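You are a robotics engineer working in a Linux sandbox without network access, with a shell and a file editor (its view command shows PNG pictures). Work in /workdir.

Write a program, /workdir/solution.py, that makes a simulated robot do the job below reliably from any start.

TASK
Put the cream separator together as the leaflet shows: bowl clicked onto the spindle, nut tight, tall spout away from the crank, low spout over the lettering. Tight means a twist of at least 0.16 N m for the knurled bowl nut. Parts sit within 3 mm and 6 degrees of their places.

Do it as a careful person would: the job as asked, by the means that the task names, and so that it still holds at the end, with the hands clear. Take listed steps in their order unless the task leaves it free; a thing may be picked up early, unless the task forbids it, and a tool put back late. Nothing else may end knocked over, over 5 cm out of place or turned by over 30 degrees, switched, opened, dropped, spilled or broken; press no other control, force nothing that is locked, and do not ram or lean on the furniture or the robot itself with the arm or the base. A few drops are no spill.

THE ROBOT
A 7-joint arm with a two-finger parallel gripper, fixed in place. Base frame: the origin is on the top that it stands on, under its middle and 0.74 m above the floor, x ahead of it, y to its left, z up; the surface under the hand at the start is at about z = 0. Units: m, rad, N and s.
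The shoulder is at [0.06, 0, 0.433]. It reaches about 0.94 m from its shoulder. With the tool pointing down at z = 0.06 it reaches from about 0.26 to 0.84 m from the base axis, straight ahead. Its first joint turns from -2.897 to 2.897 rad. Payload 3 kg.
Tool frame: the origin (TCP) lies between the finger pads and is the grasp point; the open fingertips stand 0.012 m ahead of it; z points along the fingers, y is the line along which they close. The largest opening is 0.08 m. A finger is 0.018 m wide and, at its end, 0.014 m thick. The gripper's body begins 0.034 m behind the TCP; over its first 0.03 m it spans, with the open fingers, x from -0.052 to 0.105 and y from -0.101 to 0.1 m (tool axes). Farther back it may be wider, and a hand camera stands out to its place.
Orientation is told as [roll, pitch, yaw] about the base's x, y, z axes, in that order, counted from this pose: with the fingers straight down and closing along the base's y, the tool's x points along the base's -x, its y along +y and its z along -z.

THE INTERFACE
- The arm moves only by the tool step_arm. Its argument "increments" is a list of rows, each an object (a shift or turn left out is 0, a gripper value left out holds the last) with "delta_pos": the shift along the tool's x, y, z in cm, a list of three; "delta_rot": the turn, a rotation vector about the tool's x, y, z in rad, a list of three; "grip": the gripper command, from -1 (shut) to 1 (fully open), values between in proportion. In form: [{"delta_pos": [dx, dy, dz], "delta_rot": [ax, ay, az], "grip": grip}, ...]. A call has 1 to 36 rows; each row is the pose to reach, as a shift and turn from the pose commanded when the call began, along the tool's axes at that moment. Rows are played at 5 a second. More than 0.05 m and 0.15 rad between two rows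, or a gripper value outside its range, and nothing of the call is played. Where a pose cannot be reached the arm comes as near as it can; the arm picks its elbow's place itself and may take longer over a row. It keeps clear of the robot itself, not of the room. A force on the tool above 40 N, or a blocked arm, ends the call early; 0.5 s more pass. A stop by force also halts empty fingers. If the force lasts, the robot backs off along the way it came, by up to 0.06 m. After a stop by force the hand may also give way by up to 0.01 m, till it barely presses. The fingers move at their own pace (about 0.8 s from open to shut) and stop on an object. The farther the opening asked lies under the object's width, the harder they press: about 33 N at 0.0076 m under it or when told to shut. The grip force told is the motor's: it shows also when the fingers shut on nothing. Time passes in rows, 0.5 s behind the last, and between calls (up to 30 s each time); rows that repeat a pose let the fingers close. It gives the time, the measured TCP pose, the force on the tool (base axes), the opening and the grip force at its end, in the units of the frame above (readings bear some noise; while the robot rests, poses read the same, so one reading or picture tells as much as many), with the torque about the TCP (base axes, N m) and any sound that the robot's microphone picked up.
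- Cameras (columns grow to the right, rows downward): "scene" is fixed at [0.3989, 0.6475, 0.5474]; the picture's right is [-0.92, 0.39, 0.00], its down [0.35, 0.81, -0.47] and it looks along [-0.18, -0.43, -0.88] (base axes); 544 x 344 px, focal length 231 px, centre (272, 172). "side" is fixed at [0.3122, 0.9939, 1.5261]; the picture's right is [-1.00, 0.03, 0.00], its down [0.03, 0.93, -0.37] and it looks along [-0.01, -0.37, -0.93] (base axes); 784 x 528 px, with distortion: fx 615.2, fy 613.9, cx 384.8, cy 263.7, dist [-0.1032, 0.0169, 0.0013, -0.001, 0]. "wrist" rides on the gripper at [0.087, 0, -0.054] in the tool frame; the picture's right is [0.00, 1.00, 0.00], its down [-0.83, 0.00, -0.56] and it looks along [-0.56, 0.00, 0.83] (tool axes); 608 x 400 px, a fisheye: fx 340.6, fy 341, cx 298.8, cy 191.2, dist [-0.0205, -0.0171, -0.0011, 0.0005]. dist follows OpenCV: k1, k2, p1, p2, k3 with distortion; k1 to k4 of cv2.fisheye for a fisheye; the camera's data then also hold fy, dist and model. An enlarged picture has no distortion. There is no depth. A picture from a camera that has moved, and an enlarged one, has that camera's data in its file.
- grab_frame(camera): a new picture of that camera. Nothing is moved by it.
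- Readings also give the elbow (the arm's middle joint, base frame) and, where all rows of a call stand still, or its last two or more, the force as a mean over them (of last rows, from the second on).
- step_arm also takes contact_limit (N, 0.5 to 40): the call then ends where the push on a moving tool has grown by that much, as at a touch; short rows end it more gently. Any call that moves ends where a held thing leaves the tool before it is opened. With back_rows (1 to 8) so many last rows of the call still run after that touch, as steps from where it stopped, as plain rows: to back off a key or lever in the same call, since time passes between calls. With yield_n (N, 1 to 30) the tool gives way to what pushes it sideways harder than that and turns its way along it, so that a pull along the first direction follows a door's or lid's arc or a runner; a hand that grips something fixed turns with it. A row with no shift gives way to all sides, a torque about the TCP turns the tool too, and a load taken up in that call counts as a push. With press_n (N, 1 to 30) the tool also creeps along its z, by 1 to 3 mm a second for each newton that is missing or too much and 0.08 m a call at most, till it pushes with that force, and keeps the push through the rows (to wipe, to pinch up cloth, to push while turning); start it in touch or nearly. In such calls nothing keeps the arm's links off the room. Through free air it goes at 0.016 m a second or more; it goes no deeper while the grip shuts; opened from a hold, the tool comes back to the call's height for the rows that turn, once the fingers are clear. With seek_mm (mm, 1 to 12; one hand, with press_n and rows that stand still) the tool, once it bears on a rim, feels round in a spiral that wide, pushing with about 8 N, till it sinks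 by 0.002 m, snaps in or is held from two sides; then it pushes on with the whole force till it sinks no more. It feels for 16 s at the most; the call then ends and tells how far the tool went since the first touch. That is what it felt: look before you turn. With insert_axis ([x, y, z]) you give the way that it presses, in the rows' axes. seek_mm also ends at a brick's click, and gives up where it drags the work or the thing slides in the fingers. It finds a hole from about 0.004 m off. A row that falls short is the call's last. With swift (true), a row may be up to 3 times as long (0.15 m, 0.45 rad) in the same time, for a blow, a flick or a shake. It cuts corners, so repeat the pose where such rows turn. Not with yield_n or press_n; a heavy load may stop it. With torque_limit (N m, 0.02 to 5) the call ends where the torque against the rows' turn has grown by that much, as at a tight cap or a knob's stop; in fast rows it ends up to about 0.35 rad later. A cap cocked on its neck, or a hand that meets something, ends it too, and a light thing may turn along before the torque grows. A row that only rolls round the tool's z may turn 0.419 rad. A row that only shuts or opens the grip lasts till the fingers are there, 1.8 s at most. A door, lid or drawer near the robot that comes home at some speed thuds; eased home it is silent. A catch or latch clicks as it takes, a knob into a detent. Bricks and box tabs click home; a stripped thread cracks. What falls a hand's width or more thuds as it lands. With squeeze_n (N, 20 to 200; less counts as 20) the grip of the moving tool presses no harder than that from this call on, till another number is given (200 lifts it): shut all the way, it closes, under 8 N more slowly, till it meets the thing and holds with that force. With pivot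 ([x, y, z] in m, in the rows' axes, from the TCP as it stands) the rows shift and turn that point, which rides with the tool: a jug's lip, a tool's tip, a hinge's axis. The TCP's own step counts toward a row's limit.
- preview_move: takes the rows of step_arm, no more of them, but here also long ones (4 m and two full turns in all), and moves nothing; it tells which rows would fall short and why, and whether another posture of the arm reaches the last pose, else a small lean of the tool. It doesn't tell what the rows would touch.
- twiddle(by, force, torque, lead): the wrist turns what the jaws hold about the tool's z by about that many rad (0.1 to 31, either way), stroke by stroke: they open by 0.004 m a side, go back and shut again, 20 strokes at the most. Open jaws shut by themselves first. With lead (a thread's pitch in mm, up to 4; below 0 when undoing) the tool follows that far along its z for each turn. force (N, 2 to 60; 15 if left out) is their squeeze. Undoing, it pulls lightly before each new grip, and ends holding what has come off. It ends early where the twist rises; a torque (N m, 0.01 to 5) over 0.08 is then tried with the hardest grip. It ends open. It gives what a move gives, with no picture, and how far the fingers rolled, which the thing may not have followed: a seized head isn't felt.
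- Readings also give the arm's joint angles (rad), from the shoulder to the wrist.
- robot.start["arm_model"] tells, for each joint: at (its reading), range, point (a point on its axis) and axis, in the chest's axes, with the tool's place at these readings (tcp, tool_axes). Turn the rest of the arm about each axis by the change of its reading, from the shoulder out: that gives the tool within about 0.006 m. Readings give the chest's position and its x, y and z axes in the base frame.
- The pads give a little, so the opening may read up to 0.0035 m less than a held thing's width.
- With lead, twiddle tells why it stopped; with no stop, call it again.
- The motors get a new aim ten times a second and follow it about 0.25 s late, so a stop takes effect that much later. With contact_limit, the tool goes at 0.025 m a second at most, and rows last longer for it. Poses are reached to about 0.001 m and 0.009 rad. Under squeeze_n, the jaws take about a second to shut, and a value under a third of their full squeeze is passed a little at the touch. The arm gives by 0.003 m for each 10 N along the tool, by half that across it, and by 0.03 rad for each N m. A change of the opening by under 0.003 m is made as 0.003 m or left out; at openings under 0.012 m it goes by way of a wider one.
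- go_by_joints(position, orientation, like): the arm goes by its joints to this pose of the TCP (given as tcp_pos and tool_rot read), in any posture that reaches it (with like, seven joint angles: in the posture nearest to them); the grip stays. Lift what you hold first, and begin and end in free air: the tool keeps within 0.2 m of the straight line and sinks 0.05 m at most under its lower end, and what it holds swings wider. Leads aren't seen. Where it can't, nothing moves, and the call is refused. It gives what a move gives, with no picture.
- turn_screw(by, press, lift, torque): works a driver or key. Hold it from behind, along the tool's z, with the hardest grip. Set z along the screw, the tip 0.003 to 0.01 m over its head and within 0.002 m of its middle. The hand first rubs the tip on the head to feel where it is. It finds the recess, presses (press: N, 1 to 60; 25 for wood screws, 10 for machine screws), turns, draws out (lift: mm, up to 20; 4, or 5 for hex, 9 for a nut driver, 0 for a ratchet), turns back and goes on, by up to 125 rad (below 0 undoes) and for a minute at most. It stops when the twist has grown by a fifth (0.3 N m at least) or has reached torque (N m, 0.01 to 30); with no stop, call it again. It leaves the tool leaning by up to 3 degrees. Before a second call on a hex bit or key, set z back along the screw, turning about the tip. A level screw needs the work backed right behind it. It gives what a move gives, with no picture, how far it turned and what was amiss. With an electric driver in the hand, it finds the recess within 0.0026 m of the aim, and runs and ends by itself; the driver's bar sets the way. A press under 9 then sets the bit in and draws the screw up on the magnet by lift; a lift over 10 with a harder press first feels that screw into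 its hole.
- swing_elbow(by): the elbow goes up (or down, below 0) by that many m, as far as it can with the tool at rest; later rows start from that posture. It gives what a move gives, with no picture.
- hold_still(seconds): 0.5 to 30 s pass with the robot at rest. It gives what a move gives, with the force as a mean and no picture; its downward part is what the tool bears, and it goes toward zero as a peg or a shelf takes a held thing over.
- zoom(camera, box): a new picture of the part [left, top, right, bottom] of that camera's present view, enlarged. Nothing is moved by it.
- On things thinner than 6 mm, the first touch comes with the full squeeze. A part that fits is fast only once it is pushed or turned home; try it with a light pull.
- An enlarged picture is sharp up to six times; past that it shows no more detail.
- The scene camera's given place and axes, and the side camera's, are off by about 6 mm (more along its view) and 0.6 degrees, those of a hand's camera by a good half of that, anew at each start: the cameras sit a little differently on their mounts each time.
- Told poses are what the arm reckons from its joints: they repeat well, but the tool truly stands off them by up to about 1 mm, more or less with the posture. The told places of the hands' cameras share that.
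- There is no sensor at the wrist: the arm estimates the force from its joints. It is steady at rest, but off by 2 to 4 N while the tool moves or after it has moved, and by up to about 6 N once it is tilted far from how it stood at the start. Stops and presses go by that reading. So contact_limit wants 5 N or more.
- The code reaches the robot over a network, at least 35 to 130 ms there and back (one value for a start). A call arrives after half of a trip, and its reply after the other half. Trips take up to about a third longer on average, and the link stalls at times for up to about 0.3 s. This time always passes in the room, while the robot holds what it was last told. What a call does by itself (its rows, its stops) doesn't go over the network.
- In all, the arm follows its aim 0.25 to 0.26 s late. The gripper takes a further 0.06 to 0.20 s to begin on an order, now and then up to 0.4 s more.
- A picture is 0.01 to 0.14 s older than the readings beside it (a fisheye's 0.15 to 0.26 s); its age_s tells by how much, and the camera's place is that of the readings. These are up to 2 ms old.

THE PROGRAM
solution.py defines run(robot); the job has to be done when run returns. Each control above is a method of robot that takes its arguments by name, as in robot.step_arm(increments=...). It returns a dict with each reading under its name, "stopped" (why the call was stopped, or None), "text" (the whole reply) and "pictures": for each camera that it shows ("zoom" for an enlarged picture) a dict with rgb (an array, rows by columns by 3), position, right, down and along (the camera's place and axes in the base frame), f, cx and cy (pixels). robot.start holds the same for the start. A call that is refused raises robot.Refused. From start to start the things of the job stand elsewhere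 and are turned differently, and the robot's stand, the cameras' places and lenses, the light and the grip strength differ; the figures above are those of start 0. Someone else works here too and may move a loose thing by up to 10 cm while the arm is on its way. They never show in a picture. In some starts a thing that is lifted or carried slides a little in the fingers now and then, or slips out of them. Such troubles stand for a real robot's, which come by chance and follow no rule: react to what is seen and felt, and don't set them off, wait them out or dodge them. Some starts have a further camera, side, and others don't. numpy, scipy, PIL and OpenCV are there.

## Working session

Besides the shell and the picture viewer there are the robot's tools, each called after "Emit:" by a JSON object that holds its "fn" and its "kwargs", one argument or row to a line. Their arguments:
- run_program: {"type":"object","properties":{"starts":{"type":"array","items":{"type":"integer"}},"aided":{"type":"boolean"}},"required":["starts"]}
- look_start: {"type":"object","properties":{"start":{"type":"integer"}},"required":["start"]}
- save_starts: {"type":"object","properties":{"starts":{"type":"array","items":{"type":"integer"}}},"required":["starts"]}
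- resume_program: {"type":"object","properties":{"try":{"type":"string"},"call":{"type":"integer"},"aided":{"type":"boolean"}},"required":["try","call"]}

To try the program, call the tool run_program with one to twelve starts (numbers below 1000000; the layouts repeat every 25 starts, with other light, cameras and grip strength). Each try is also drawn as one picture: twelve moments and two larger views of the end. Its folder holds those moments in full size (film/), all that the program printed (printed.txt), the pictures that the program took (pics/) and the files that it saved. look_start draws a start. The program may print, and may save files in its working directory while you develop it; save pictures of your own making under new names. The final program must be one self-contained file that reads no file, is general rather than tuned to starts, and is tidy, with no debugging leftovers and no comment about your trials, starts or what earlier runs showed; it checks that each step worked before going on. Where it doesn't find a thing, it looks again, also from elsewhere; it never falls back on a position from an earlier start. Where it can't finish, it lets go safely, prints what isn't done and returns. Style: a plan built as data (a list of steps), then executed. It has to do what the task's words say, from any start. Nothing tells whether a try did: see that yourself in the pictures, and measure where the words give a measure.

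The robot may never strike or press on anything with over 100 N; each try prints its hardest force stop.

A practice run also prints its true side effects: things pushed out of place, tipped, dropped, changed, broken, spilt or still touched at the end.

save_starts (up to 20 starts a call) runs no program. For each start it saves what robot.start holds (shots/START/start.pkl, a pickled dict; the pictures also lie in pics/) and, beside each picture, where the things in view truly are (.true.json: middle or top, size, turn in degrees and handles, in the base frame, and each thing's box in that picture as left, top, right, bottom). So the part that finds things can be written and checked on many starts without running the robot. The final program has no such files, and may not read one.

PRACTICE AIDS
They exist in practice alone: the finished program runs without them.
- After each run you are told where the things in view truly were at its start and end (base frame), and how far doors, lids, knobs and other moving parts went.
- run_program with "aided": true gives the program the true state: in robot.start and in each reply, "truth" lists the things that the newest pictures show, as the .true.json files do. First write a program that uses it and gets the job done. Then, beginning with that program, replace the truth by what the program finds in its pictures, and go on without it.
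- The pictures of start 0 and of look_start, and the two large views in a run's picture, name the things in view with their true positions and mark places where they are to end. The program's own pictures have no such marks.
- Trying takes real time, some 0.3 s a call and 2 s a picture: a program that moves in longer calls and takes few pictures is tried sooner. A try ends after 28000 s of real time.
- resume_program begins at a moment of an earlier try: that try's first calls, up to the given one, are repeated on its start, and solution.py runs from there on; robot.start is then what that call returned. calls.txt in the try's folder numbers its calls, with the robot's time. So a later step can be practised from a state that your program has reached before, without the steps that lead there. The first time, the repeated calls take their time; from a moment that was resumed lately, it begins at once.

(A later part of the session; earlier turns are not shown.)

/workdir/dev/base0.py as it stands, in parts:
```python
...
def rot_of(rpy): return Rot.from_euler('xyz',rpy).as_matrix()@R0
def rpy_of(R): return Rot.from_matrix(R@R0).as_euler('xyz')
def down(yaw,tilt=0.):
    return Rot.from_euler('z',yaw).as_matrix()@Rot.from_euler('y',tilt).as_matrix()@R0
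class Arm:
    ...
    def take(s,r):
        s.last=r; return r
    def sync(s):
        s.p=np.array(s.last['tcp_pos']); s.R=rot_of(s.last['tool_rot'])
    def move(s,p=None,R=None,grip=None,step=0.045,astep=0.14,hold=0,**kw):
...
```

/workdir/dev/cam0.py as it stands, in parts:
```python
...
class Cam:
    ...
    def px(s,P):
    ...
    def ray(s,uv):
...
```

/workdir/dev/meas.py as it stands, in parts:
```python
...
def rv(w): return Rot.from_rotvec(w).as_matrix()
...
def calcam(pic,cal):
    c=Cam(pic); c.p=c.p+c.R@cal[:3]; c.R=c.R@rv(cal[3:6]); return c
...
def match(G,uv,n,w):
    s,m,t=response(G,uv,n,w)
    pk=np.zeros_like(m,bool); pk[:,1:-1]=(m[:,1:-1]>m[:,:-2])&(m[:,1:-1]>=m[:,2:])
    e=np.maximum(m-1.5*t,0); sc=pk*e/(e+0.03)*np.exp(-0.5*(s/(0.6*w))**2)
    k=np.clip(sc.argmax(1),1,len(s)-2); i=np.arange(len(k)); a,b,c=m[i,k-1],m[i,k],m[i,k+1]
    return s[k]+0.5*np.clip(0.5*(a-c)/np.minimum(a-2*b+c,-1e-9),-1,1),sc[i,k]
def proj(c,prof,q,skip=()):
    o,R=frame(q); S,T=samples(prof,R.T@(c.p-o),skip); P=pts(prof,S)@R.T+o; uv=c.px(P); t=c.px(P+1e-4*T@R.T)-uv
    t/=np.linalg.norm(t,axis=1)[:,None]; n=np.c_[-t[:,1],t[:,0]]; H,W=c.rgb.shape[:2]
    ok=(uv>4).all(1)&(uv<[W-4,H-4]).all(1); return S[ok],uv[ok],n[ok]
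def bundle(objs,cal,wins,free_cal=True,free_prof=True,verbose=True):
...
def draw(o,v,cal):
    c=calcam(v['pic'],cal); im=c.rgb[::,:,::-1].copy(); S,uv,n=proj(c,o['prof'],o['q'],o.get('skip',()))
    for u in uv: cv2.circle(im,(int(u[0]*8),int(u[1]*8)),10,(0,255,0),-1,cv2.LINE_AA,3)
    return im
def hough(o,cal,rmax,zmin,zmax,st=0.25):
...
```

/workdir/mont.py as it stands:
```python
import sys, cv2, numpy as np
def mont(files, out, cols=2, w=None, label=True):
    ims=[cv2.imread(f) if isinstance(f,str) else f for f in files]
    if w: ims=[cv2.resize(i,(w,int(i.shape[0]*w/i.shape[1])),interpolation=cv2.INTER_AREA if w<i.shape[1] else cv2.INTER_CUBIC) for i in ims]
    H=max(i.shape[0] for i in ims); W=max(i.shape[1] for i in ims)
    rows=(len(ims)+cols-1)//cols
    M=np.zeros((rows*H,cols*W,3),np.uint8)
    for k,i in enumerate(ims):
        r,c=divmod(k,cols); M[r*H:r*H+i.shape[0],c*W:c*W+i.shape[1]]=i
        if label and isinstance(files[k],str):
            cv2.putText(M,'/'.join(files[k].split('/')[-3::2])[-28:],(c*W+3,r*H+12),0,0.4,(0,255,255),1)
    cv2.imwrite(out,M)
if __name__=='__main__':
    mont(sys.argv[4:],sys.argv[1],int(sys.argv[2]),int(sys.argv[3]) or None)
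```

View /workdir/tmp/a.png

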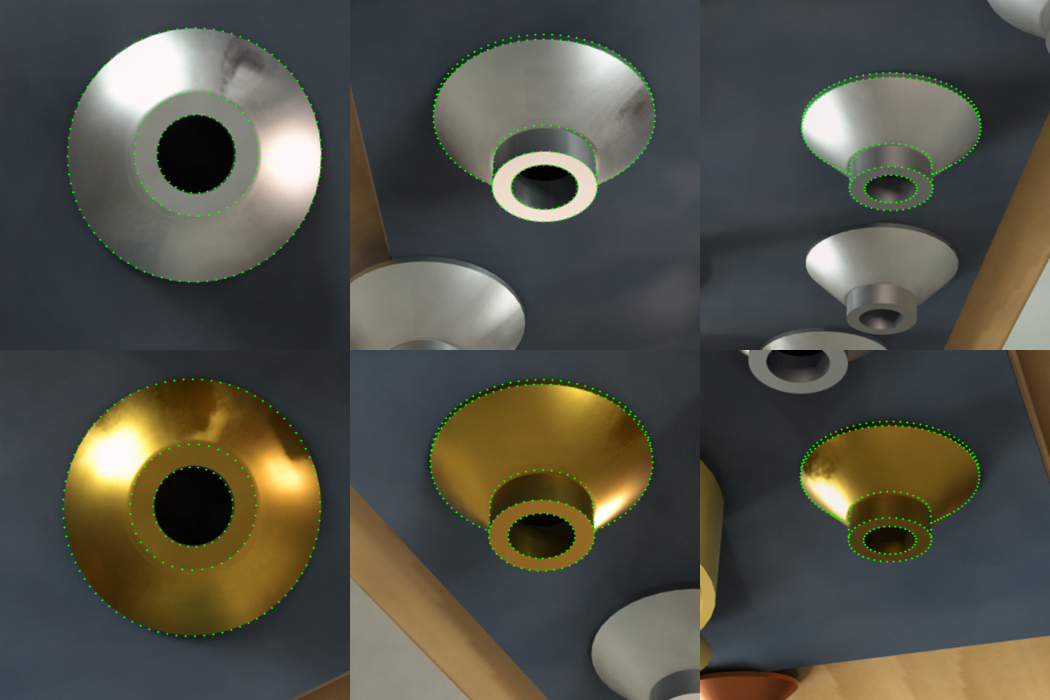

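```bash
cd /workdir; cat > tmp/t.py <<'E'
exec(open('dev/meas.py').read())
L=pickle.load(open('runs/004_start5/survey.pkl','rb'))
V=lambda n:[l for l in L if l['name']==n]
mm=lambda a:np.array(a,float)*1e-3
cal=np.load('tmp/cal.npy')
def ring(c,y): return [c[0]-.029*math.cos(math.radians(y)),c[1]-.029*math.sin(math.radians(y))]
objs=[
 dict(name='bottom',prof=mm([(0,0),(38,0),(38,14),(34.5,14),(34.5,5),(7,5),(7,112),(5,113),(5,125),(4,126),(0,126)]),q=np.array([.431,.240,.01,0,0]),views=V('bottom')),
 dict(name='low',prof=mm([(20,0),(50,0),(50,41),(46,41),(46,5),(20,5),(20,0)]),q=np.array(ring([.547,.138],-45)+[.01,0,0]),views=V('low')),
 dict(name='tall',prof=mm([(40,0),(50,0),(50,87),(46,87),(46,65),(33,65),(33,60),(40,0)]),q=np.array(ring([.498,-.011],116)+[.01,0,0]),views=V('tall')),
 dict(name='hood',prof=mm([(31,0),(34,0),(34,80),(16,98),(16,108),(8,108),(8,98),(31,0)]),q=np.array([.275,.173,.01,0,0]),views=V('hood')),
 dict(name='house',prof=mm([(0,85),(54,85),(54,127),(48,127),(48,95),(14,95),(14,97),(0,97)]),q=np.array([.2795,.327,.01,0,0]),views=V('house')),
 dict(name='chamber',prof=mm([(0,0),(45,0),(45,4),(50,4),(50,8),(28,8),(28,39),(25,39),(25,8),(4,8),(4,0)]),q=np.array([.138,.474,.01,0,0]),views=V('chamber')),
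 dict(name='tank',prof=mm([(0,0),(28,0),(28,15),(62,30),(65,68),(62,68),(60,30),(30,20),(10,15),(10,30),(5,30),(5,0)]),q=np.array([.005,.569,.01,0,0]),views=V('tank')),
 dict(name='stopper',prof=mm([(0,0),(4.5,0),(4.5,58),(11,62),(11,75),(7,80),(0,80)]),q=np.array([.055,.363,.0,0,0]),views=V('stopper')),
 dict(name='float',prof=mm([(0,0),(22,0),(22,5),(6,11),(6,25),(0,25)]),q=np.array([.053,.773,.0,0,0]),views=V('float')),
 dict(name='nut',prof=mm([(6,0),(15,0),(15,14),(6,14),(6,0)]),q=np.array([.165,.377,.01,0,0]),views=V('nut')[:1]+[L[19],L[26],L[24],L[25],L[21]]),
]
for o in objs:
    if o['name'] in('house','nut'): bundle([o],cal,[5,4,3,2,1.5],free_cal=False,verbose=False)
    elif o['name'] in('low','tall'): bundle([o],cal,[1.5,1],free_cal=False,free_prof=False,verbose=False)
    print(o['name'],(o['q']*1000).round(1),hough(o,cal,o['prof'][:,0].max()*1e3+4,o['prof'][:,1].min()*1e3-4,o['prof'][:,1].max()*1e3+8))
pickle.dump([{k:v for k,v in o.items() if k!='views'} for o in objs],open('tmp/objs.pkl','wb'))
E
time python3 tmp/t.py | sed 's/np.float64//g; s/(\([-0-9.]*\))/\1/g'
```

```text
bottom [431. 240.  10.   0.   0.] [(38.0, 14.0, 0.66), (4.75, 126.25, 0.56), (38.75, 9.5, 0.48), (34.5, 13.75, 0.48), (34.25, 15.75, 0.47), (39.0, 6.25, 0.42), (39.5, 1.75, 0.39), (36.5, -0.25, 0.34), (5.5, 112.75, 0.34), (35.75, 4.75, 0.34), (35.5, 30.5, 0.31), (35.75, 29.0, 0.31), (34.0, 41.25, 0.3), (7.25, 124.75, 0.3)]
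low [525.7 158.6  10.    0.    0. ] [(49.75, 41.0, 0.82), (45.75, 41.0, 0.66), (20.75, 7.0, 0.59), (20.75, 10.25, 0.54), (44.75, 44.0, 0.43), (46.25, 38.0, 0.39), (47.0, 3.0, 0.38), (48.5, 5.0, 0.38), (21.25, 1.0, 0.37), (21.25, -2.25, 0.34), (44.5, 36.5, 0.31), (48.0, 0.0, 0.3), (52.75, 9.75, 0.28), (46.25, 9.75, 0.28)]
tall [510.3 -36.9  10.    0.    0. ] [(45.75, 87.0, 0.79), (49.5, 87.0, 0.77), (32.75, 70.0, 0.66), (33.0, 66.5, 0.43), (48.0, 85.25, 0.38), (32.0, 76.5, 0.32), (44.25, -0.75, 0.29), (35.0, 41.0, 0.29), (34.25, 43.75, 0.29), (49.25, 6.5, 0.27), (47.75, 3.5, 0.27), (46.0, 69.75, 0.26), (40.75, 90.5, 0.25), (41.75, 90.25, 0.25)]
hood [275. 173.  10.   0.   0.] [(8.0, 108.25, 0.53), (15.75, 108.0, 0.45), (7.5, 113.25, 0.37), (34.5, 77.25, 0.37), (7.75, 102.25, 0.37), (33.75, 78.75, 0.36), (8.25, 91.75, 0.32), (8.0, 98.0, 0.3), (8.25, 94.75, 0.28), (15.75, 98.25, 0.26), (30.25, 99.25, 0.25), (8.5, 84.0, 0.23), (16.0, 96.25, 0.23), (9.0, 60.5, 0.23)]
house [280.9 327.9  10.    0.    0. ] [(46.75, 125.19, 0.39), (41.25, 125.19, 0.37), (41.0, 128.19, 0.33), (44.0, 123.19, 0.3), (43.0, 122.19, 0.3), (43.0, 126.94, 0.3), (43.75, 116.19, 0.28), (55.0, 124.44, 0.27), (9.0, 94.44, 0.26), (48.25, 101.69, 0.25), (49.0, 97.94, 0.24), (45.0, 131.69, 0.24), (51.5, 82.69, 0.24), (49.5, 92.69, 0.24)]
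chamber [138. 474.  10.   0.   0.] [(25.25, 40.0, 0.66), (49.5, 11.0, 0.65), (28.75, 39.75, 0.45), (24.5, 43.5, 0.44), (25.25, 36.5, 0.41), (50.75, 6.0, 0.41), (50.75, 3.5, 0.4), (46.75, 26.25, 0.39), (47.25, 23.25, 0.38), (48.0, 19.25, 0.35), (3.75, 20.75, 0.35), (23.25, 41.75, 0.34), (3.75, 16.75, 0.34), (23.25, 37.5, 0.34)]
tank [  5. 569.  10.   0.   0.] [(62.0, 67.75, 0.81), (65.5, 64.75, 0.7), (64.75, 67.25, 0.66), (10.75, 25.75, 0.59), (4.75, 26.0, 0.59), (63.25, 62.0, 0.56), (59.75, 27.25, 0.44), (4.75, 29.5, 0.41), (4.75, 31.75, 0.4), (5.0, 22.5, 0.4), (4.75, 35.0, 0.39), (5.25, 4.0, 0.38), (11.5, 11.5, 0.37), (11.0, 19.25, 0.37)]
stopper [ 55. 363.   0.   0.   0.] [(10.5, 76.5, 0.38), (11.5, 77.0, 0.33), (7.25, 80.75, 0.32), (10.75, 64.0, 0.31), (6.25, 80.75, 0.29), (8.0, 61.5, 0.27), (10.5, 71.75, 0.25), (6.5, 73.0, 0.24), (10.25, 83.25, 0.24), (6.75, 60.25, 0.24), (10.25, 81.0, 0.24), (10.75, 67.5, 0.23), (7.5, 73.75, 0.23), (10.0, 85.25, 0.23)]
float [ 53. 773.   0.   0.   0.] [(6.0, 25.0, 0.66), (22.0, 8.0, 0.65), (21.0, 1.75, 0.37), (22.0, 0.5, 0.36), (24.0, 5.5, 0.36), (20.5, -1.25, 0.36), (5.75, 10.75, 0.32), (25.0, 4.75, 0.31), (18.5, 4.0, 0.27), (15.75, 1.25, 0.21), (13.25, -1.25, 0.2), (3.25, 4.75, 0.19), (11.25, -3.25, 0.18), (10.5, -4.0, 0.18)]
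nut [166.1 377.6  10.    0.    0. ] [(6.25, 1.04, 0.37), (16.5, 0.54, 0.35), (11.5, 13.29, 0.33), (19.25, -6.46, 0.28), (20.5, -1.96, 0.24), (19.5, 11.79, 0.23), (17.75, 11.29, 0.21), (12.75, -11.96, 0.19), (11.25, -11.96, 0.19), (4.25, -5.96, 0.18), (15.5, 11.54, 0.17), (9.0, -6.46, 0.16), (4.5, 5.79, 0.15), (10.75, -5.46, 0.14)]
real	0m19.691s
user	0m19.922s
sys	0m0.369s
```

```bash
cd /workdir; cat > tmp/t.py <<'E'
exec(open('dev/meas.py').read())
L=pickle.load(open('runs/004_start5/survey.pkl','rb'))
cal=np.load('tmp/cal.npy')
def tri(obs):
    A=0;B=0
    for i,uv in obs:
        c=calcam(L[i]['pic'],cal); d=c.ray(np.array(uv)*c.rgb.shape[1]/390); M=np.eye(3)-np.outer(d,d); A=A+M; B=B+M@c.p
    return np.linalg.solve(A,B)
def scale(i,P): c=calcam(L[i]['pic'],cal); return ((P-c.p)@c.R[:,2])/c.f*c.rgb.shape[1]/390*1000
P=tri([(21,(198,198)),(22,(191,213)),(24,(207,215)),(25,(209,193)),(26,(193,215))]); print('rim',P,98*scale(21,P),87.5*scale(21,P))
P=tri([(21,(196,196)),(22,(191,178)),(25,(208,193)),(26,(193,207))]); print('bush',P,22*scale(21,P))
P=tri([(21,(196,197)),(22,(191,210)),(24,(207,212)),(25,(209,196)),(26,(194,223))]); print('spindle',P,7.5*scale(21,P))
P=tri([(21,(341,149)),(24,(56,124)),(25,(67,237)),(26,(343,117)),(27,(185,192))]); print('nut',P,88*scale(27,P),34*scale(27,P))
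P=tri([(33,(190,183)),(34,(198,173))]); print('block',P,24*scale(33,P),np.hypot(147,106)*scale(33,P))
for n,o in dict(c1=[(21,(286,124)),(26,(290,88)),(25,(121,259))],c2=[(21,(116,110)),(26,(109,72)),(25,(0,0))][:2],c3=[(21,(274,282)),(25,(121,103))],c4=[(21,(104,266)),(25,(295,110))],
   crankend=[(21,(362,209)),(24,(24,91)),(25,(41,181)),(26,(349,179))],crankin=[(21,(311,206)),(24,(97,91)),(25,(94,185))],
   lowtip=[(12,(66,267)),(13,(99,50))],talltip=[(15,(353,107)),(17,(143,121))]).items(): print(n,tri(o))
print(np.array([[(27 if 0 else 0)]]).shape,[L[i]['pic']['rgb'].shape for i in range(21,28)])
E
time python3 tmp/t.py
```

```text
rim [0.28516763 0.3286439  0.12952979] 52.60624672861319 46.969863150547496
bush [0.28606266 0.32892316 0.10671232] 13.09960578787947
spindle [0.28583381 0.32896817 0.12939705] 4.028595492444296
nut [0.17168417 0.37594981 0.02439677] 15.934266215595882 6.156421037843863
block [0.07358446 0.41380828 0.02967677] 5.253093279841276 39.66783554662399
c1 [0.1928642  0.33146852 0.02563018]
c2 [0.28999762 0.23614792 0.02670672]
c3 [0.28205093 0.41511116 0.05097944]
c4 [0.37676647 0.32500799 0.03101156]
crankend [0.19298281 0.41970174 0.03592134]
crankin [0.22545224 0.38831739 0.03731114]
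lowtip [0.60124545 0.08206194 0.02236404]
talltip [0.4619219  0.06095312 0.0776829 ]
(1, 1) [(608, 608, 3), (608, 608, 3), (608, 608, 3), (608, 608, 3), (608, 608, 3), (608, 608, 3), (608, 608, 3)]
real	0m0.591s
user	0m0.678s
sys	0m0.094s
```

```bash
cd /workdir; cat > tmp/t.py <<'E'
exec(open('dev/meas.py').read())
L=pickle.load(open('runs/004_start5/survey.pkl','rb'))
V=lambda n:[l for l in L if l['name']==n]
mm=lambda a:np.array(a,float)*1e-3
cal=np.load('tmp/cal.npy')
objs=[
 dict(name='disc',prof=mm([(26,0),(29,0),(29,1.6),(13,15),(13,24),(8.25,24),(8.25,14),(26,0)]),q=np.array([.4236,.403,.01,0,0]),views=V('disc'),skip=(0,6)),
 dict(name='top',prof=mm([(26,0),(29,0),(29,1.6),(13,15),(13,25),(8.25,25),(8.25,14),(26,0)]),q=np.array([.6152,.212,.01,0,0]),views=V('top'),skip=(0,6)),
 dict(name='bottom',prof=mm([(0,0),(36.5,0),(38,1.5),(38,14),(34.7,14),(34.7,5),(7.5,5),(7.5,111),(5.5,113),(5.5,125),(4.6,126),(0,126)]),q=np.array([.431,.240,.01,0,0]),views=V('bottom')),
 dict(name='low',prof=mm([(21,0),(45,0),(45,5),(50,5),(50,41),(46,41),(46,10),(21,10),(21,0)]),q=np.array([.5257,.1586,.01,0,0]),views=V('low')),
 dict(name='tall',prof=mm([(40,0),(45,0),(45,5),(50,5),(50,87),(46,87),(46,70),(33,70),(33,66),(40,66),(40,0)]),q=np.array([.5103,-.0369,.01,0,0]),views=V('tall')),
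 dict(name='hood',prof=mm([(31,0),(34,0),(34,79),(16,98),(16,108),(8,108),(8,96),(31,78),(31,0)]),q=np.array([.275,.173,.01,0,0]),views=V('hood')),
 dict(name='house',prof=mm([(0,88),(53,88),(53,120),(47,120),(47,96),(13,96),(13,97),(5,97),(5,119),(4,120),(0,120)]),q=np.array([.2858,.329,.01,0,0]),views=V('house')),
 dict(name='chamber',prof=mm([(4,0),(45,0),(45,6),(50,6),(50,10),(28.5,10),(28.5,39),(25,39),(25,16),(4,16),(4,0)]),q=np.array([.138,.474,.01,0,0]),views=V('chamber')),
 dict(name='tank',prof=mm([(5,0),(24,0),(24,7),(34,7),(34,12),(63,27),(63,65),(65,65),(65,68),(62,68),(60,28),(30,14),(11,12),(11,26),(5,26),(5,0)]),q=np.array([.005,.569,.01,0,0]),views=V('tank')),
 dict(name='stopper',prof=mm([(0,0),(4.5,0),(4.5,60),(8,60),(11,64),(11,76),(7,80),(0,80)]),q=np.array([.055,.363,.0,0,0]),views=V('stopper')),
 dict(name='float',prof=mm([(0,0),(22,0),(22,8),(6,11),(6,25),(0,25)]),q=np.array([.053,.773,.0,0,0]),views=V('float')),
 dict(name='nut',prof=mm([(6.1,0),(15.8,0),(15.8,14),(6.1,14),(6.1,0)]),q=np.array([.1717,.376,.01,0,0]),views=V('nut')[:1]+[L[19],L[26],L[24],L[25],L[21]]),
]
cal=bundle(objs,cal,[1.2,1],free_prof=False)
for o in objs: bundle([o],cal,[1.5,1.2,1,.7],free_cal=False,verbose=False)
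cal=bundle(objs,cal,[.7,.5],free_prof=False)
for o in objs: bundle([o],cal,[.7,.5],free_cal=False,verbose=False)
for o in objs: print(o['name'],(o['q']*1000).round(1),[tuple(x) for x in (o['prof']*1000).round(1).tolist()])
O={o['name']:o for o in objs}
mont([draw(O[n],O[n]['views'][k],cal) for n,k in [('bottom',1),('low',2),('tall',1),('house',1),('chamber',1),('tank',2)]],'tmp/a.png',3,520)
np.save('tmp/cal.npy',cal)
pickle.dump([{k:v for k,v in o.items() if k!='views'} for o in objs],open('tmp/objs.pkl','wb'))
E
time python3 tmp/t.py
```

```text
w 1.2 n 8935 med 0.166 cal [-3.8   2.39  0.53 -7.9  -0.5  -6.22]
w 1 n 8784 med 0.155 cal [-3.59  2.37  0.25 -7.95 -1.02 -5.87]
w 0.7 n 9305 med 0.077 cal [-3.61  2.3   0.22 -8.14 -0.95 -5.52]
w 0.5 n 9132 med 0.072 cal [-3.59  2.28  0.21 -8.19 -1.   -5.35]
disc [423.4 403.1  10.    0.    0. ] [(26.0, -0.4), (29.1, -0.4), (29.1, 1.4), (13.0, 16.1), (13.1, 23.7), (8.3, 23.7), (8.3, 14.0), (26.0, 0.0)]
top [615.1 212.1  10.    0.    0. ] [(26.0, -0.0), (29.0, -0.0), (29.1, 1.7), (13.0, 16.3), (13.0, 25.0), (8.3, 25.0), (8.3, 14.0), (26.0, 0.0)]
bottom [430.9 240.8  10.    0.    0. ] [(0.0, -0.1), (37.1, -0.1), (37.7, 0.6), (38.2, 13.8), (34.4, 13.8), (34.3, 5.8), (6.9, 5.8), (8.0, 110.2), (4.9, 112.0), (4.9, 123.4), (4.9, 126.1), (0.0, 126.1)]
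low [525.5 158.4  10.    0.    0. ] [(22.0, -0.7), (44.2, -0.7), (44.2, 4.7), (49.8, 4.7), (50.0, 40.7), (45.9, 40.7), (46.0, 9.6), (20.8, 9.6), (22.2, -1.3)]
tall [510.  -36.7  10.    0.    0. ] [(40.9, -0.8), (43.5, -0.8), (43.5, 4.6), (49.7, 4.6), (49.8, 87.2), (45.8, 87.2), (46.0, 70.0), (32.8, 70.2), (32.9, 67.1), (41.1, 67.1), (41.1, -1.1)]
hood [274.2 174.5  10.    0.    0. ] [(31.0, -0.3), (34.1, -0.3), (34.1, 78.1), (16.0, 97.2), (16.2, 107.4), (8.2, 107.4), (8.2, 90.8), (31.0, 78.0), (31.0, 0.0)]
house [285.7 328.9  10.    0.    0. ] [(0.0, 86.1), (51.0, 86.1), (51.8, 122.0), (46.8, 121.3), (47.6, 95.8), (13.2, 96.2), (13.2, 96.2), (4.8, 96.2), (5.0, 118.0), (3.7, 120.4), (0.0, 120.4)]
chamber [137.2 474.7  10.    0.    0. ] [(4.1, 0.5), (44.7, 0.5), (44.7, 7.1), (49.9, 7.1), (49.9, 10.3), (29.0, 10.3), (29.1, 39.5), (25.5, 39.5), (25.5, 10.4), (3.9, 10.4), (4.1, 0.8)]
tank [  4.3 569.1  10.    0.    0. ] [(5.0, 0.0), (24.0, 0.0), (24.0, 7.0), (33.8, 7.0), (33.8, 12.6), (62.6, 27.0), (62.6, 63.8), (64.8, 63.8), (64.9, 67.8), (62.0, 67.7), (59.4, 28.0), (31.9, 10.9), (11.3, 12.0), (10.9, 25.6), (4.8, 25.9), (5.4, 0.4)]
stopper [ 54.4 364.    0.    0.    0. ] [(0.0, 0.2), (4.5, 0.2), (5.0, 61.5), (8.6, 61.5), (10.9, 64.4), (11.0, 76.5), (6.9, 80.5), (0.0, 80.5)]
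float [ 52.7 772.6   0.    0.    0. ] [(0.0, 0.3), (21.7, 0.3), (22.0, 8.0), (5.8, 10.8), (5.9, 24.9), (0.0, 24.9)]
nut [171.7 376.4  10.    0.    0. ] [(7.0, -0.1), (15.6, -0.1), (15.9, 15.1), (5.8, 15.1), (6.2, 2.3)]
real	0m11.249s
user	0m18.038s
sys	0m0.428s
```

View /workdir/tmp/a.png

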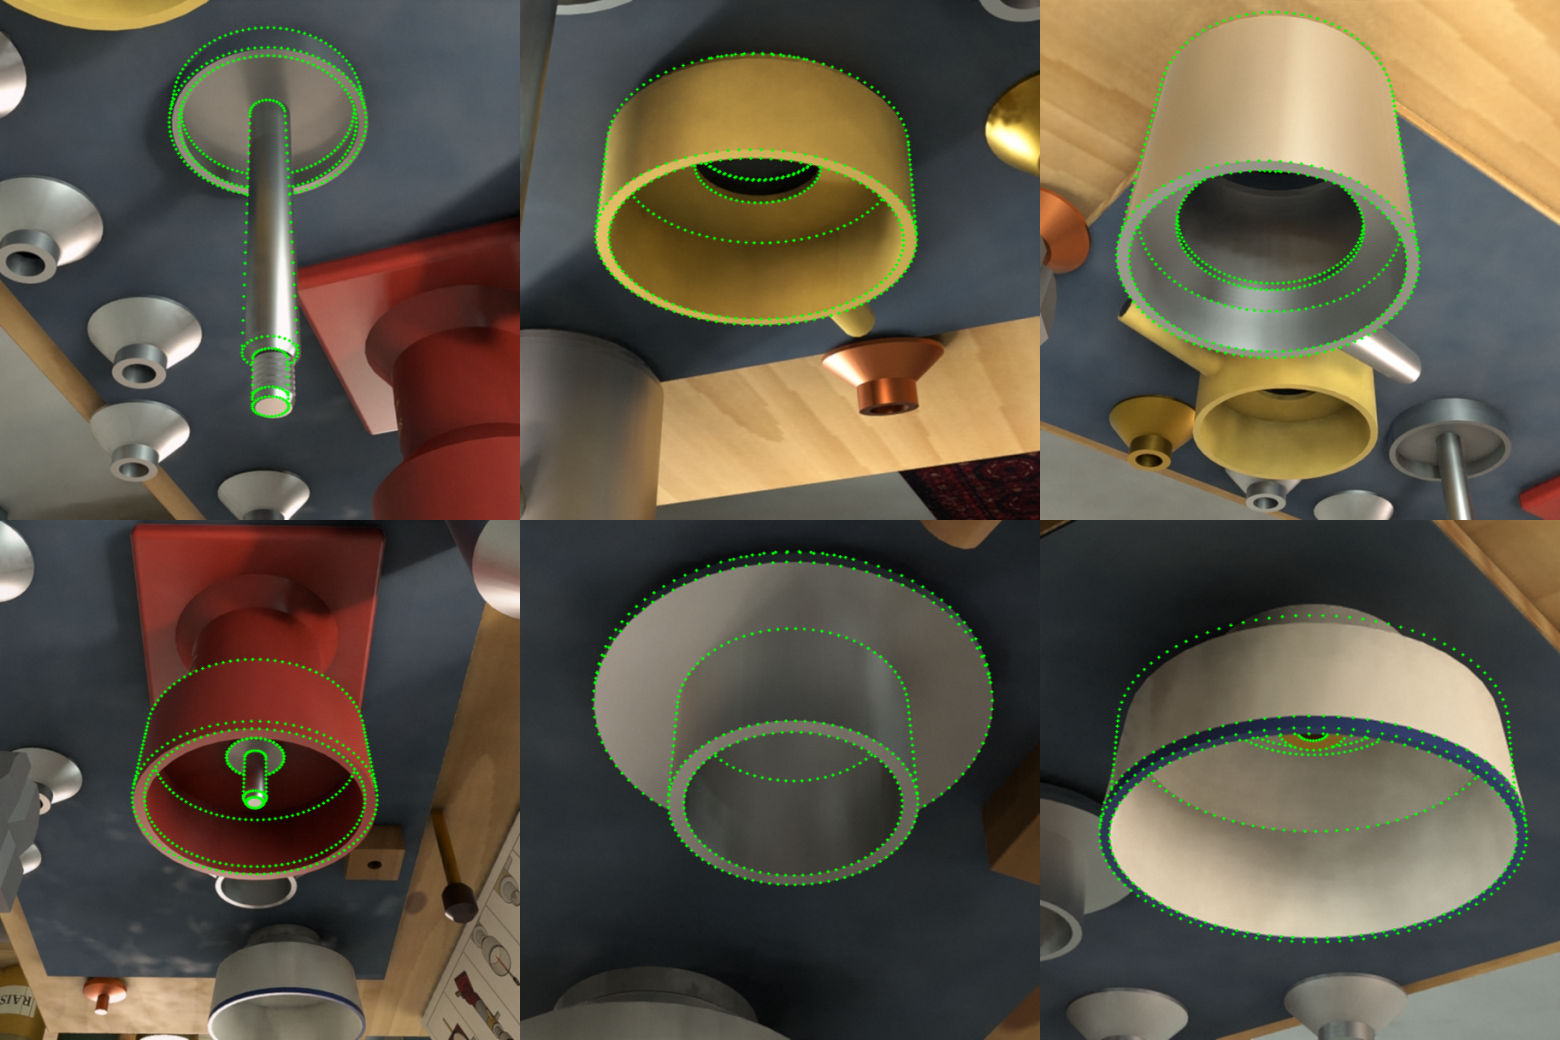

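```bash
cd /workdir; cat > tmp/t.py <<'E'
exec(open('dev/meas.py').read())
L=pickle.load(open('runs/004_start5/survey.pkl','rb'))
V=lambda n:[l for l in L if l['name']==n]
mm=lambda a:np.array(a,float)*1e-3
cal=np.load('tmp/cal.npy')
O={o['name']:o for o in pickle.load(open('tmp/objs.pkl','rb'))}
for n in O: O[n]['views']=V(n)
print(hough(O['house'],cal,58,5,130))
def side(o,v,R,z0,z1,k=5):
    c=calcam(v['pic'],cal); p=o['q'][:3]; e=(c.p-p); e[2]=0; e/=np.linalg.norm(e); u=np.array([-e[1],e[0],0])
    rs=np.arange(-R*k,R*k)/k*1e-3; zs=np.arange(z1*k,z0*k,-1)/k*1e-3
    uv=c.px(p+rs[None,:,None]*u+zs[:,None,None]*np.array([0,0,1.])).astype(np.float32)
    im=cv2.remap(c.rgb[...,::-1].copy(),uv[...,0],uv[...,1],cv2.INTER_LINEAR); im=(255*(im/255.)**0.7).astype(np.uint8)
    for z in range(-(-z0//10)*10,z1,10):
        cv2.line(im,(0,(z1-z)*k),(12,(z1-z)*k),(0,255,255),1); cv2.putText(im,str(z),(14,(z1-z)*k+4),0,.4,(0,255,255))
        for r in range(-(R//10)*10,R,10): cv2.circle(im,((R+r)*k,(z1-z)*k),1,(0,255,255),-1)
    return im
d=dict(name='dist',prof=mm([(24,0),(27,0),(27,1.6),(13,14),(13,24),(8.25,24),(8.25,14),(24,0)]),q=np.array([.641,.036,.006,0.2,-0.14]),views=V('dist'),skip=(0,6),freeq=[0,1,2,3,4])
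best=None
for a in np.arange(8)*np.pi/4:
    w=0.245*np.array([np.cos(a),np.sin(a)]); d['q']=np.r_[np.array([.640,.034,.018])-rv([*w,0])[:,2]*.012,w]
    bundle([d],cal,[3,2,1.5,1],free_cal=False,free_prof=False,verbose=False)
    sc=0
    for v in d['views']:
        c=calcam(v['pic'],cal); S,uv,n=proj(c,d['prof'],d['q'],d['skip']); sc+=match(v['G'],uv,n,3)[1].mean()
    if best is None or sc>best[0]: best=(sc,d['q'].copy())
d['q']=best[1]; bundle([d],cal,[1,.7,.5],free_cal=False,verbose=False); print(d['q'],[tuple(x) for x in (d['prof']*1000).round(1).tolist()])
mont([side(O['house'],L[24],110,-20,160,3),side(O['house'],L[23],110,-20,160,3),side(O['tank'],L[37],70,-25,100,4),side(O['bottom'],L[10],25,85,135,10)],'tmp/a.png',2)
E
time python3 tmp/t.py| sed 's/np.float64//g; s/(\([-0-9.]*\))/\1/g'
```

```text
[(46.0, 125.25, 0.78), (51.0, 125.0, 0.73), (13.0, 96.5, 0.69), (3.25, 120.25, 0.55), (5.25, 119.25, 0.51), (13.25, 91.0, 0.44), (44.5, 119.0, 0.4), (51.25, 86.75, 0.39), (5.5, 96.75, 0.37), (4.5, 95.75, 0.34), (46.0, 92.0, 0.31), (14.0, 80.5, 0.31), (48.25, 114.5, 0.31), (48.75, 111.75, 0.31)]
[0.6376866  0.03640449 0.00615585 0.1706737  0.17456354] [(24.0, -0.0), (26.9, -0.0), (27.0, 2.0), (13.0, 13.6), (13.0, 24.0), (8.3, 24.1), (8.3, 14.0), (24.0, 0.0)]
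real	0m13.650s
user	0m13.425s
sys	0m0.679s
```

View /workdir/tmp/a.png

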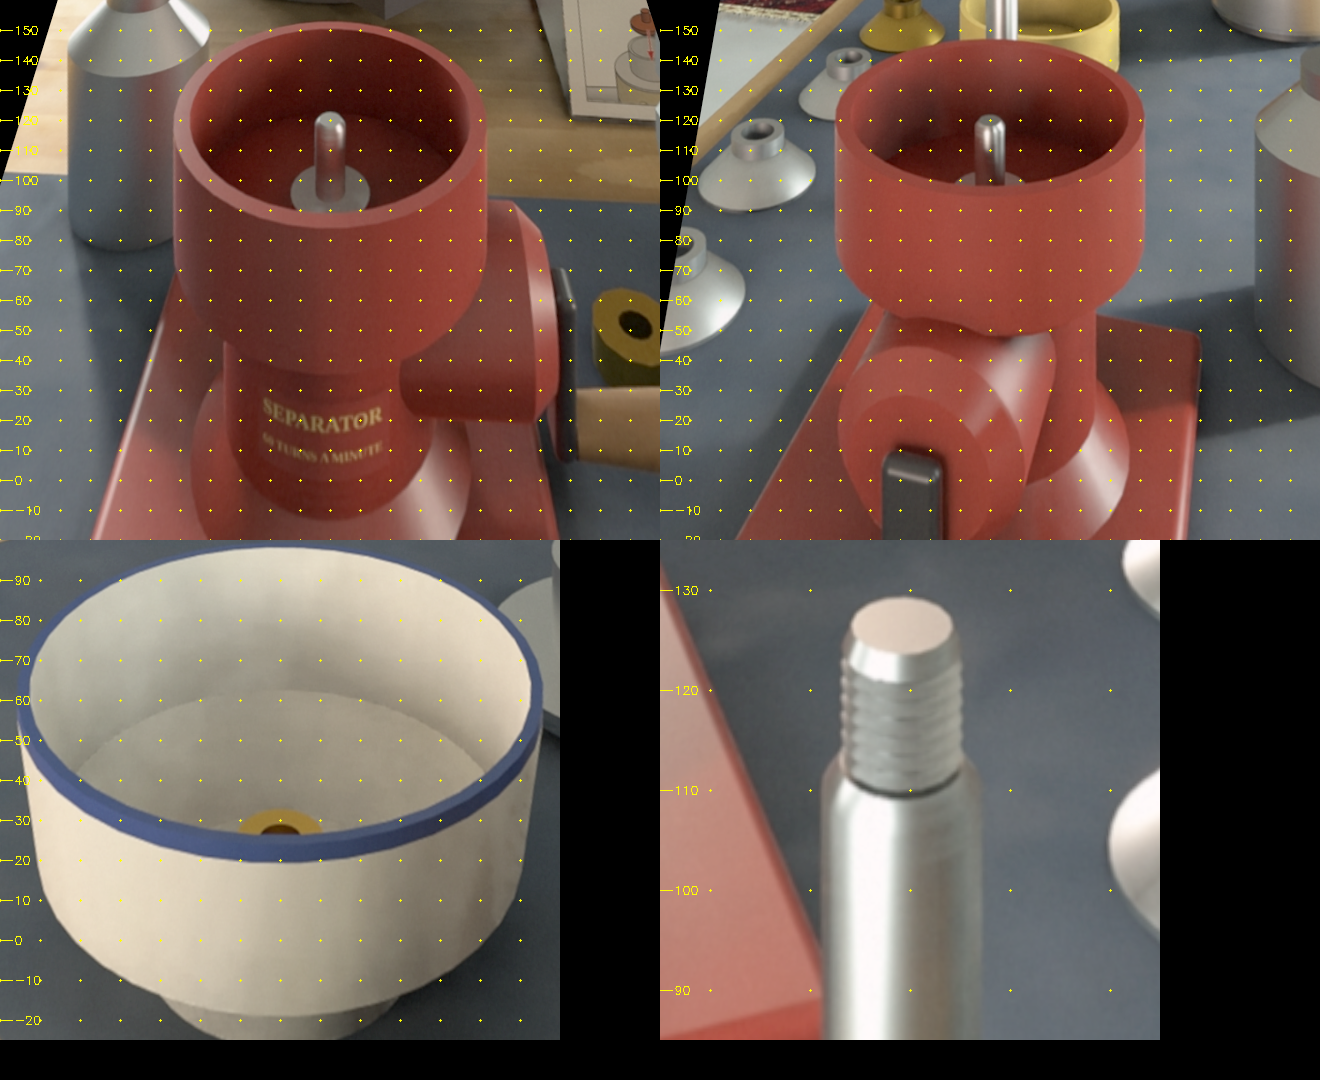

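```bash
cd /workdir; cat > dev/e3.py <<'E'
def goto(a,p,R):
    r=a.r.go_by_joints(position=list(map(float,p)),orientation=rpy_of(R).tolist()); a.take(r); a.sync()
def snapc(a,cam,P,rad,name,L):
    R=rot_of(a.last['tool_rot']); p=np.array(a.last['tcp_pos'])
    d=dict(a.r.start['pictures'][cam]); R00=rot_of(a.r.start['tool_rot']); p00=np.array(a.r.start['tcp_pos'])
    if cam=='wrist':
        d['position']=p+R@R00.T@(d['position']-p00)
        for k in ('right','down','along'): d[k]=R@R00.T@d[k]
    c=Cam(d); g=np.random.default_rng(0).normal(size=(200,3)); g/=np.linalg.norm(g,axis=1)[:,None]; wh=c.rgb.shape[1::-1]
    uv=c.px(np.array(P)+rad*g); lo=np.clip(uv.min(0),0,wh); hi=np.clip(uv.max(0),0,wh)
    r=a.r.zoom(camera=cam,box=[int(lo[0]),int(lo[1]),int(hi[0]),int(hi[1])])
    L.append(dict(name=name,pic=r['pictures']['zoom'],tcp=p,R=R,P=P,q=a.last['joint angles']))
def run(robot):
    a=Arm(robot); L=[]
    C=robot.start['pictures']['side']['position']; p=np.array([0.6,0.3,0.45])
    v=p-[0.05,0,0]-C; v/=np.linalg.norm(v); z=np.array([1.,0,0]); z-=v*(v@z); z/=np.linalg.norm(z)
    for name,x in (('-x',v),('y',np.cross(v,z)),('+x',-v)):
        R=np.c_[x,np.cross(z,x),z]
        try:
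            goto(a,p,R); snapc(a,'side',p-z*0.09,0.15,name,L)
            if name!='y': a.move(grip=-0.5,hold=5); snapc(a,'side',p-z*0.02,0.06,name+'f',L); a.move(grip=1,hold=5)
        except Exception as e: print(name,e)
    # underside of the lying bowl bottom
    P=np.array([0.415,0.283,0.047]); 
    yaw=math.radians(149); R=down(yaw,-0.5); h=np.array([math.cos(yaw),math.sin(yaw),0])
    goto(a,P-h*0.12+[0,0,0.3],R); a.move(P-h*0.12+[0,0,0.12]); snapc(a,'wrist',P,0.05,'under',L)
    pickle.dump(L,open('survey.pkl','wb'))
E
cat dev/base0.py dev/cam0.py dev/e3.py > solution.py
```

```text
(no output)
```

Emit:
{"fn": "run_program", "kwargs": {
  "starts": [0],
  "aided": true
}}

```text
start 0: the program ran to its end; ended at 25 s after 15 calls; force stops 0; side effects: none; picture: runs/005_start0/film.png
truly, at the start (base frame, m): copper distributor middle [0.72, 0.14, 0.012], turned 160.0 degrees; skimming disc middle [0.516, 0.311, 0.022], turned 135.0 degrees; skimming disc middle [0.369, 0.536, 0.021], turned -28.0 degrees; skimming disc middle [0.476, 0.429, 0.021], turned 114.0 degrees; skimming disc middle [0.226, 0.502, 0.022], turned 130.0 degrees; skimming disc middle [0.294, 0.591, 0.022], turned 112.0 degrees; skimming disc middle [0.199, 0.682, 0.022], turned 107.0 degrees; brass top disc middle [0.58, 0.247, 0.023], turned 135.0 degrees; bowl hood middle [0.315, 0.194, 0.064], turned 135.0 degrees; tall milk spout middle [0.446, 0.011, 0.054], turned -58.0 degrees; low cream spout middle [0.511, 0.173, 0.031], turned -45.0 degrees; float chamber middle [0.117, 0.548, 0.03], turned 135.0 degrees; copper float middle [0.01, 0.707, 0.023], turned 82.0 degrees; milk tank middle [-0.035, 0.58, 0.044], turned 135.0 degrees; tank stopper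 middle [0.069, 0.378, 0.017], turned -46.0 degrees; bowl bottom middle [0.375, 0.308, 0.04], turned 149.0 degrees
truly, at the end (base frame, m): copper distributor middle [0.72, 0.14, 0.012], turned 160.0 degrees; skimming disc middle [0.516, 0.311, 0.022], turned 135.0 degrees; skimming disc middle [0.369, 0.536, 0.021], turned -28.0 degrees; skimming disc middle [0.476, 0.429, 0.021], turned 114.0 degrees; skimming disc middle [0.226, 0.502, 0.022], turned 130.0 degrees; skimming disc middle [0.294, 0.591, 0.022], turned 112.0 degrees; skimming disc middle [0.199, 0.682, 0.022], turned 107.0 degrees; brass top disc middle [0.58, 0.247, 0.023], turned 135.0 degrees; bowl hood middle [0.315, 0.194, 0.064], turned 135.0 degrees; tall milk spout middle [0.446, 0.011, 0.054], turned -58.0 degrees; low cream spout middle [0.511, 0.173, 0.031], turned -45.0 degrees; float chamber middle [0.117, 0.548, 0.03], turned 135.0 degrees; copper float middle [0.01, 0.707, 0.023], turned 82.0 degrees; milk tank middle [-0.035, 0.58, 0.044], turned 135.0 degrees; tank stopper middle [0.069, 0.378, 0.017], turned -46.0 degrees; bowl bottom middle [0.375, 0.308, 0.04], turned 149.0 degrees
```

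```bash
cd /workdir; cat > tmp/t.py <<'E'
exec(open('dev/meas.py').read())
L=pickle.load(open('runs/005_start0/survey.pkl','rb'))
print([l['name'] for l in L])
def rect(l,ax,R,z0,z1,k,st):
    c=Cam(l['pic']); rs=np.arange(-R*k,R*k)/k*1e-3; zs=np.arange(z0*k,z1*k)/k*1e-3
    uv=c.px(l['tcp']+rs[None,:,None]*l['R'][:,ax]+zs[:,None,None]*l['R'][:,2]).astype(np.float32)
    im=cv2.remap(c.rgb[...,::-1].copy(),uv[...,0],uv[...,1],cv2.INTER_LINEAR)
    for z in range(-(-z0//st)*st,z1,st):
        cv2.putText(im,str(z),(0,int((z-z0)*k)+4),0,.35,(0,0,255))
        for r in range(-(R//st)*st,R,st): cv2.circle(im,(int((R+r)*k),int((z-z0)*k)),1 if r else 2,(0,0,255),-1)
    return im
D={l['name']:l for l in L}
mont([rect(D['-x'],1,130,-230,30,2,20),rect(D['y'],0,130,-230,30,2,20),rect(D['+x'],1,130,-230,30,2,20),rect(D['-xf'],1,50,-70,25,5,10),cv2.resize(D['under']['pic']['rgb'][...,::-1],(500,500))],'tmp/a.png',3)
E
time python3 tmp/t.py
```

```text
['-x', '-xf', 'y', '+x', '+xf', 'under']
real	0m0.808s
user	0m0.831s
sys	0m0.123s
```

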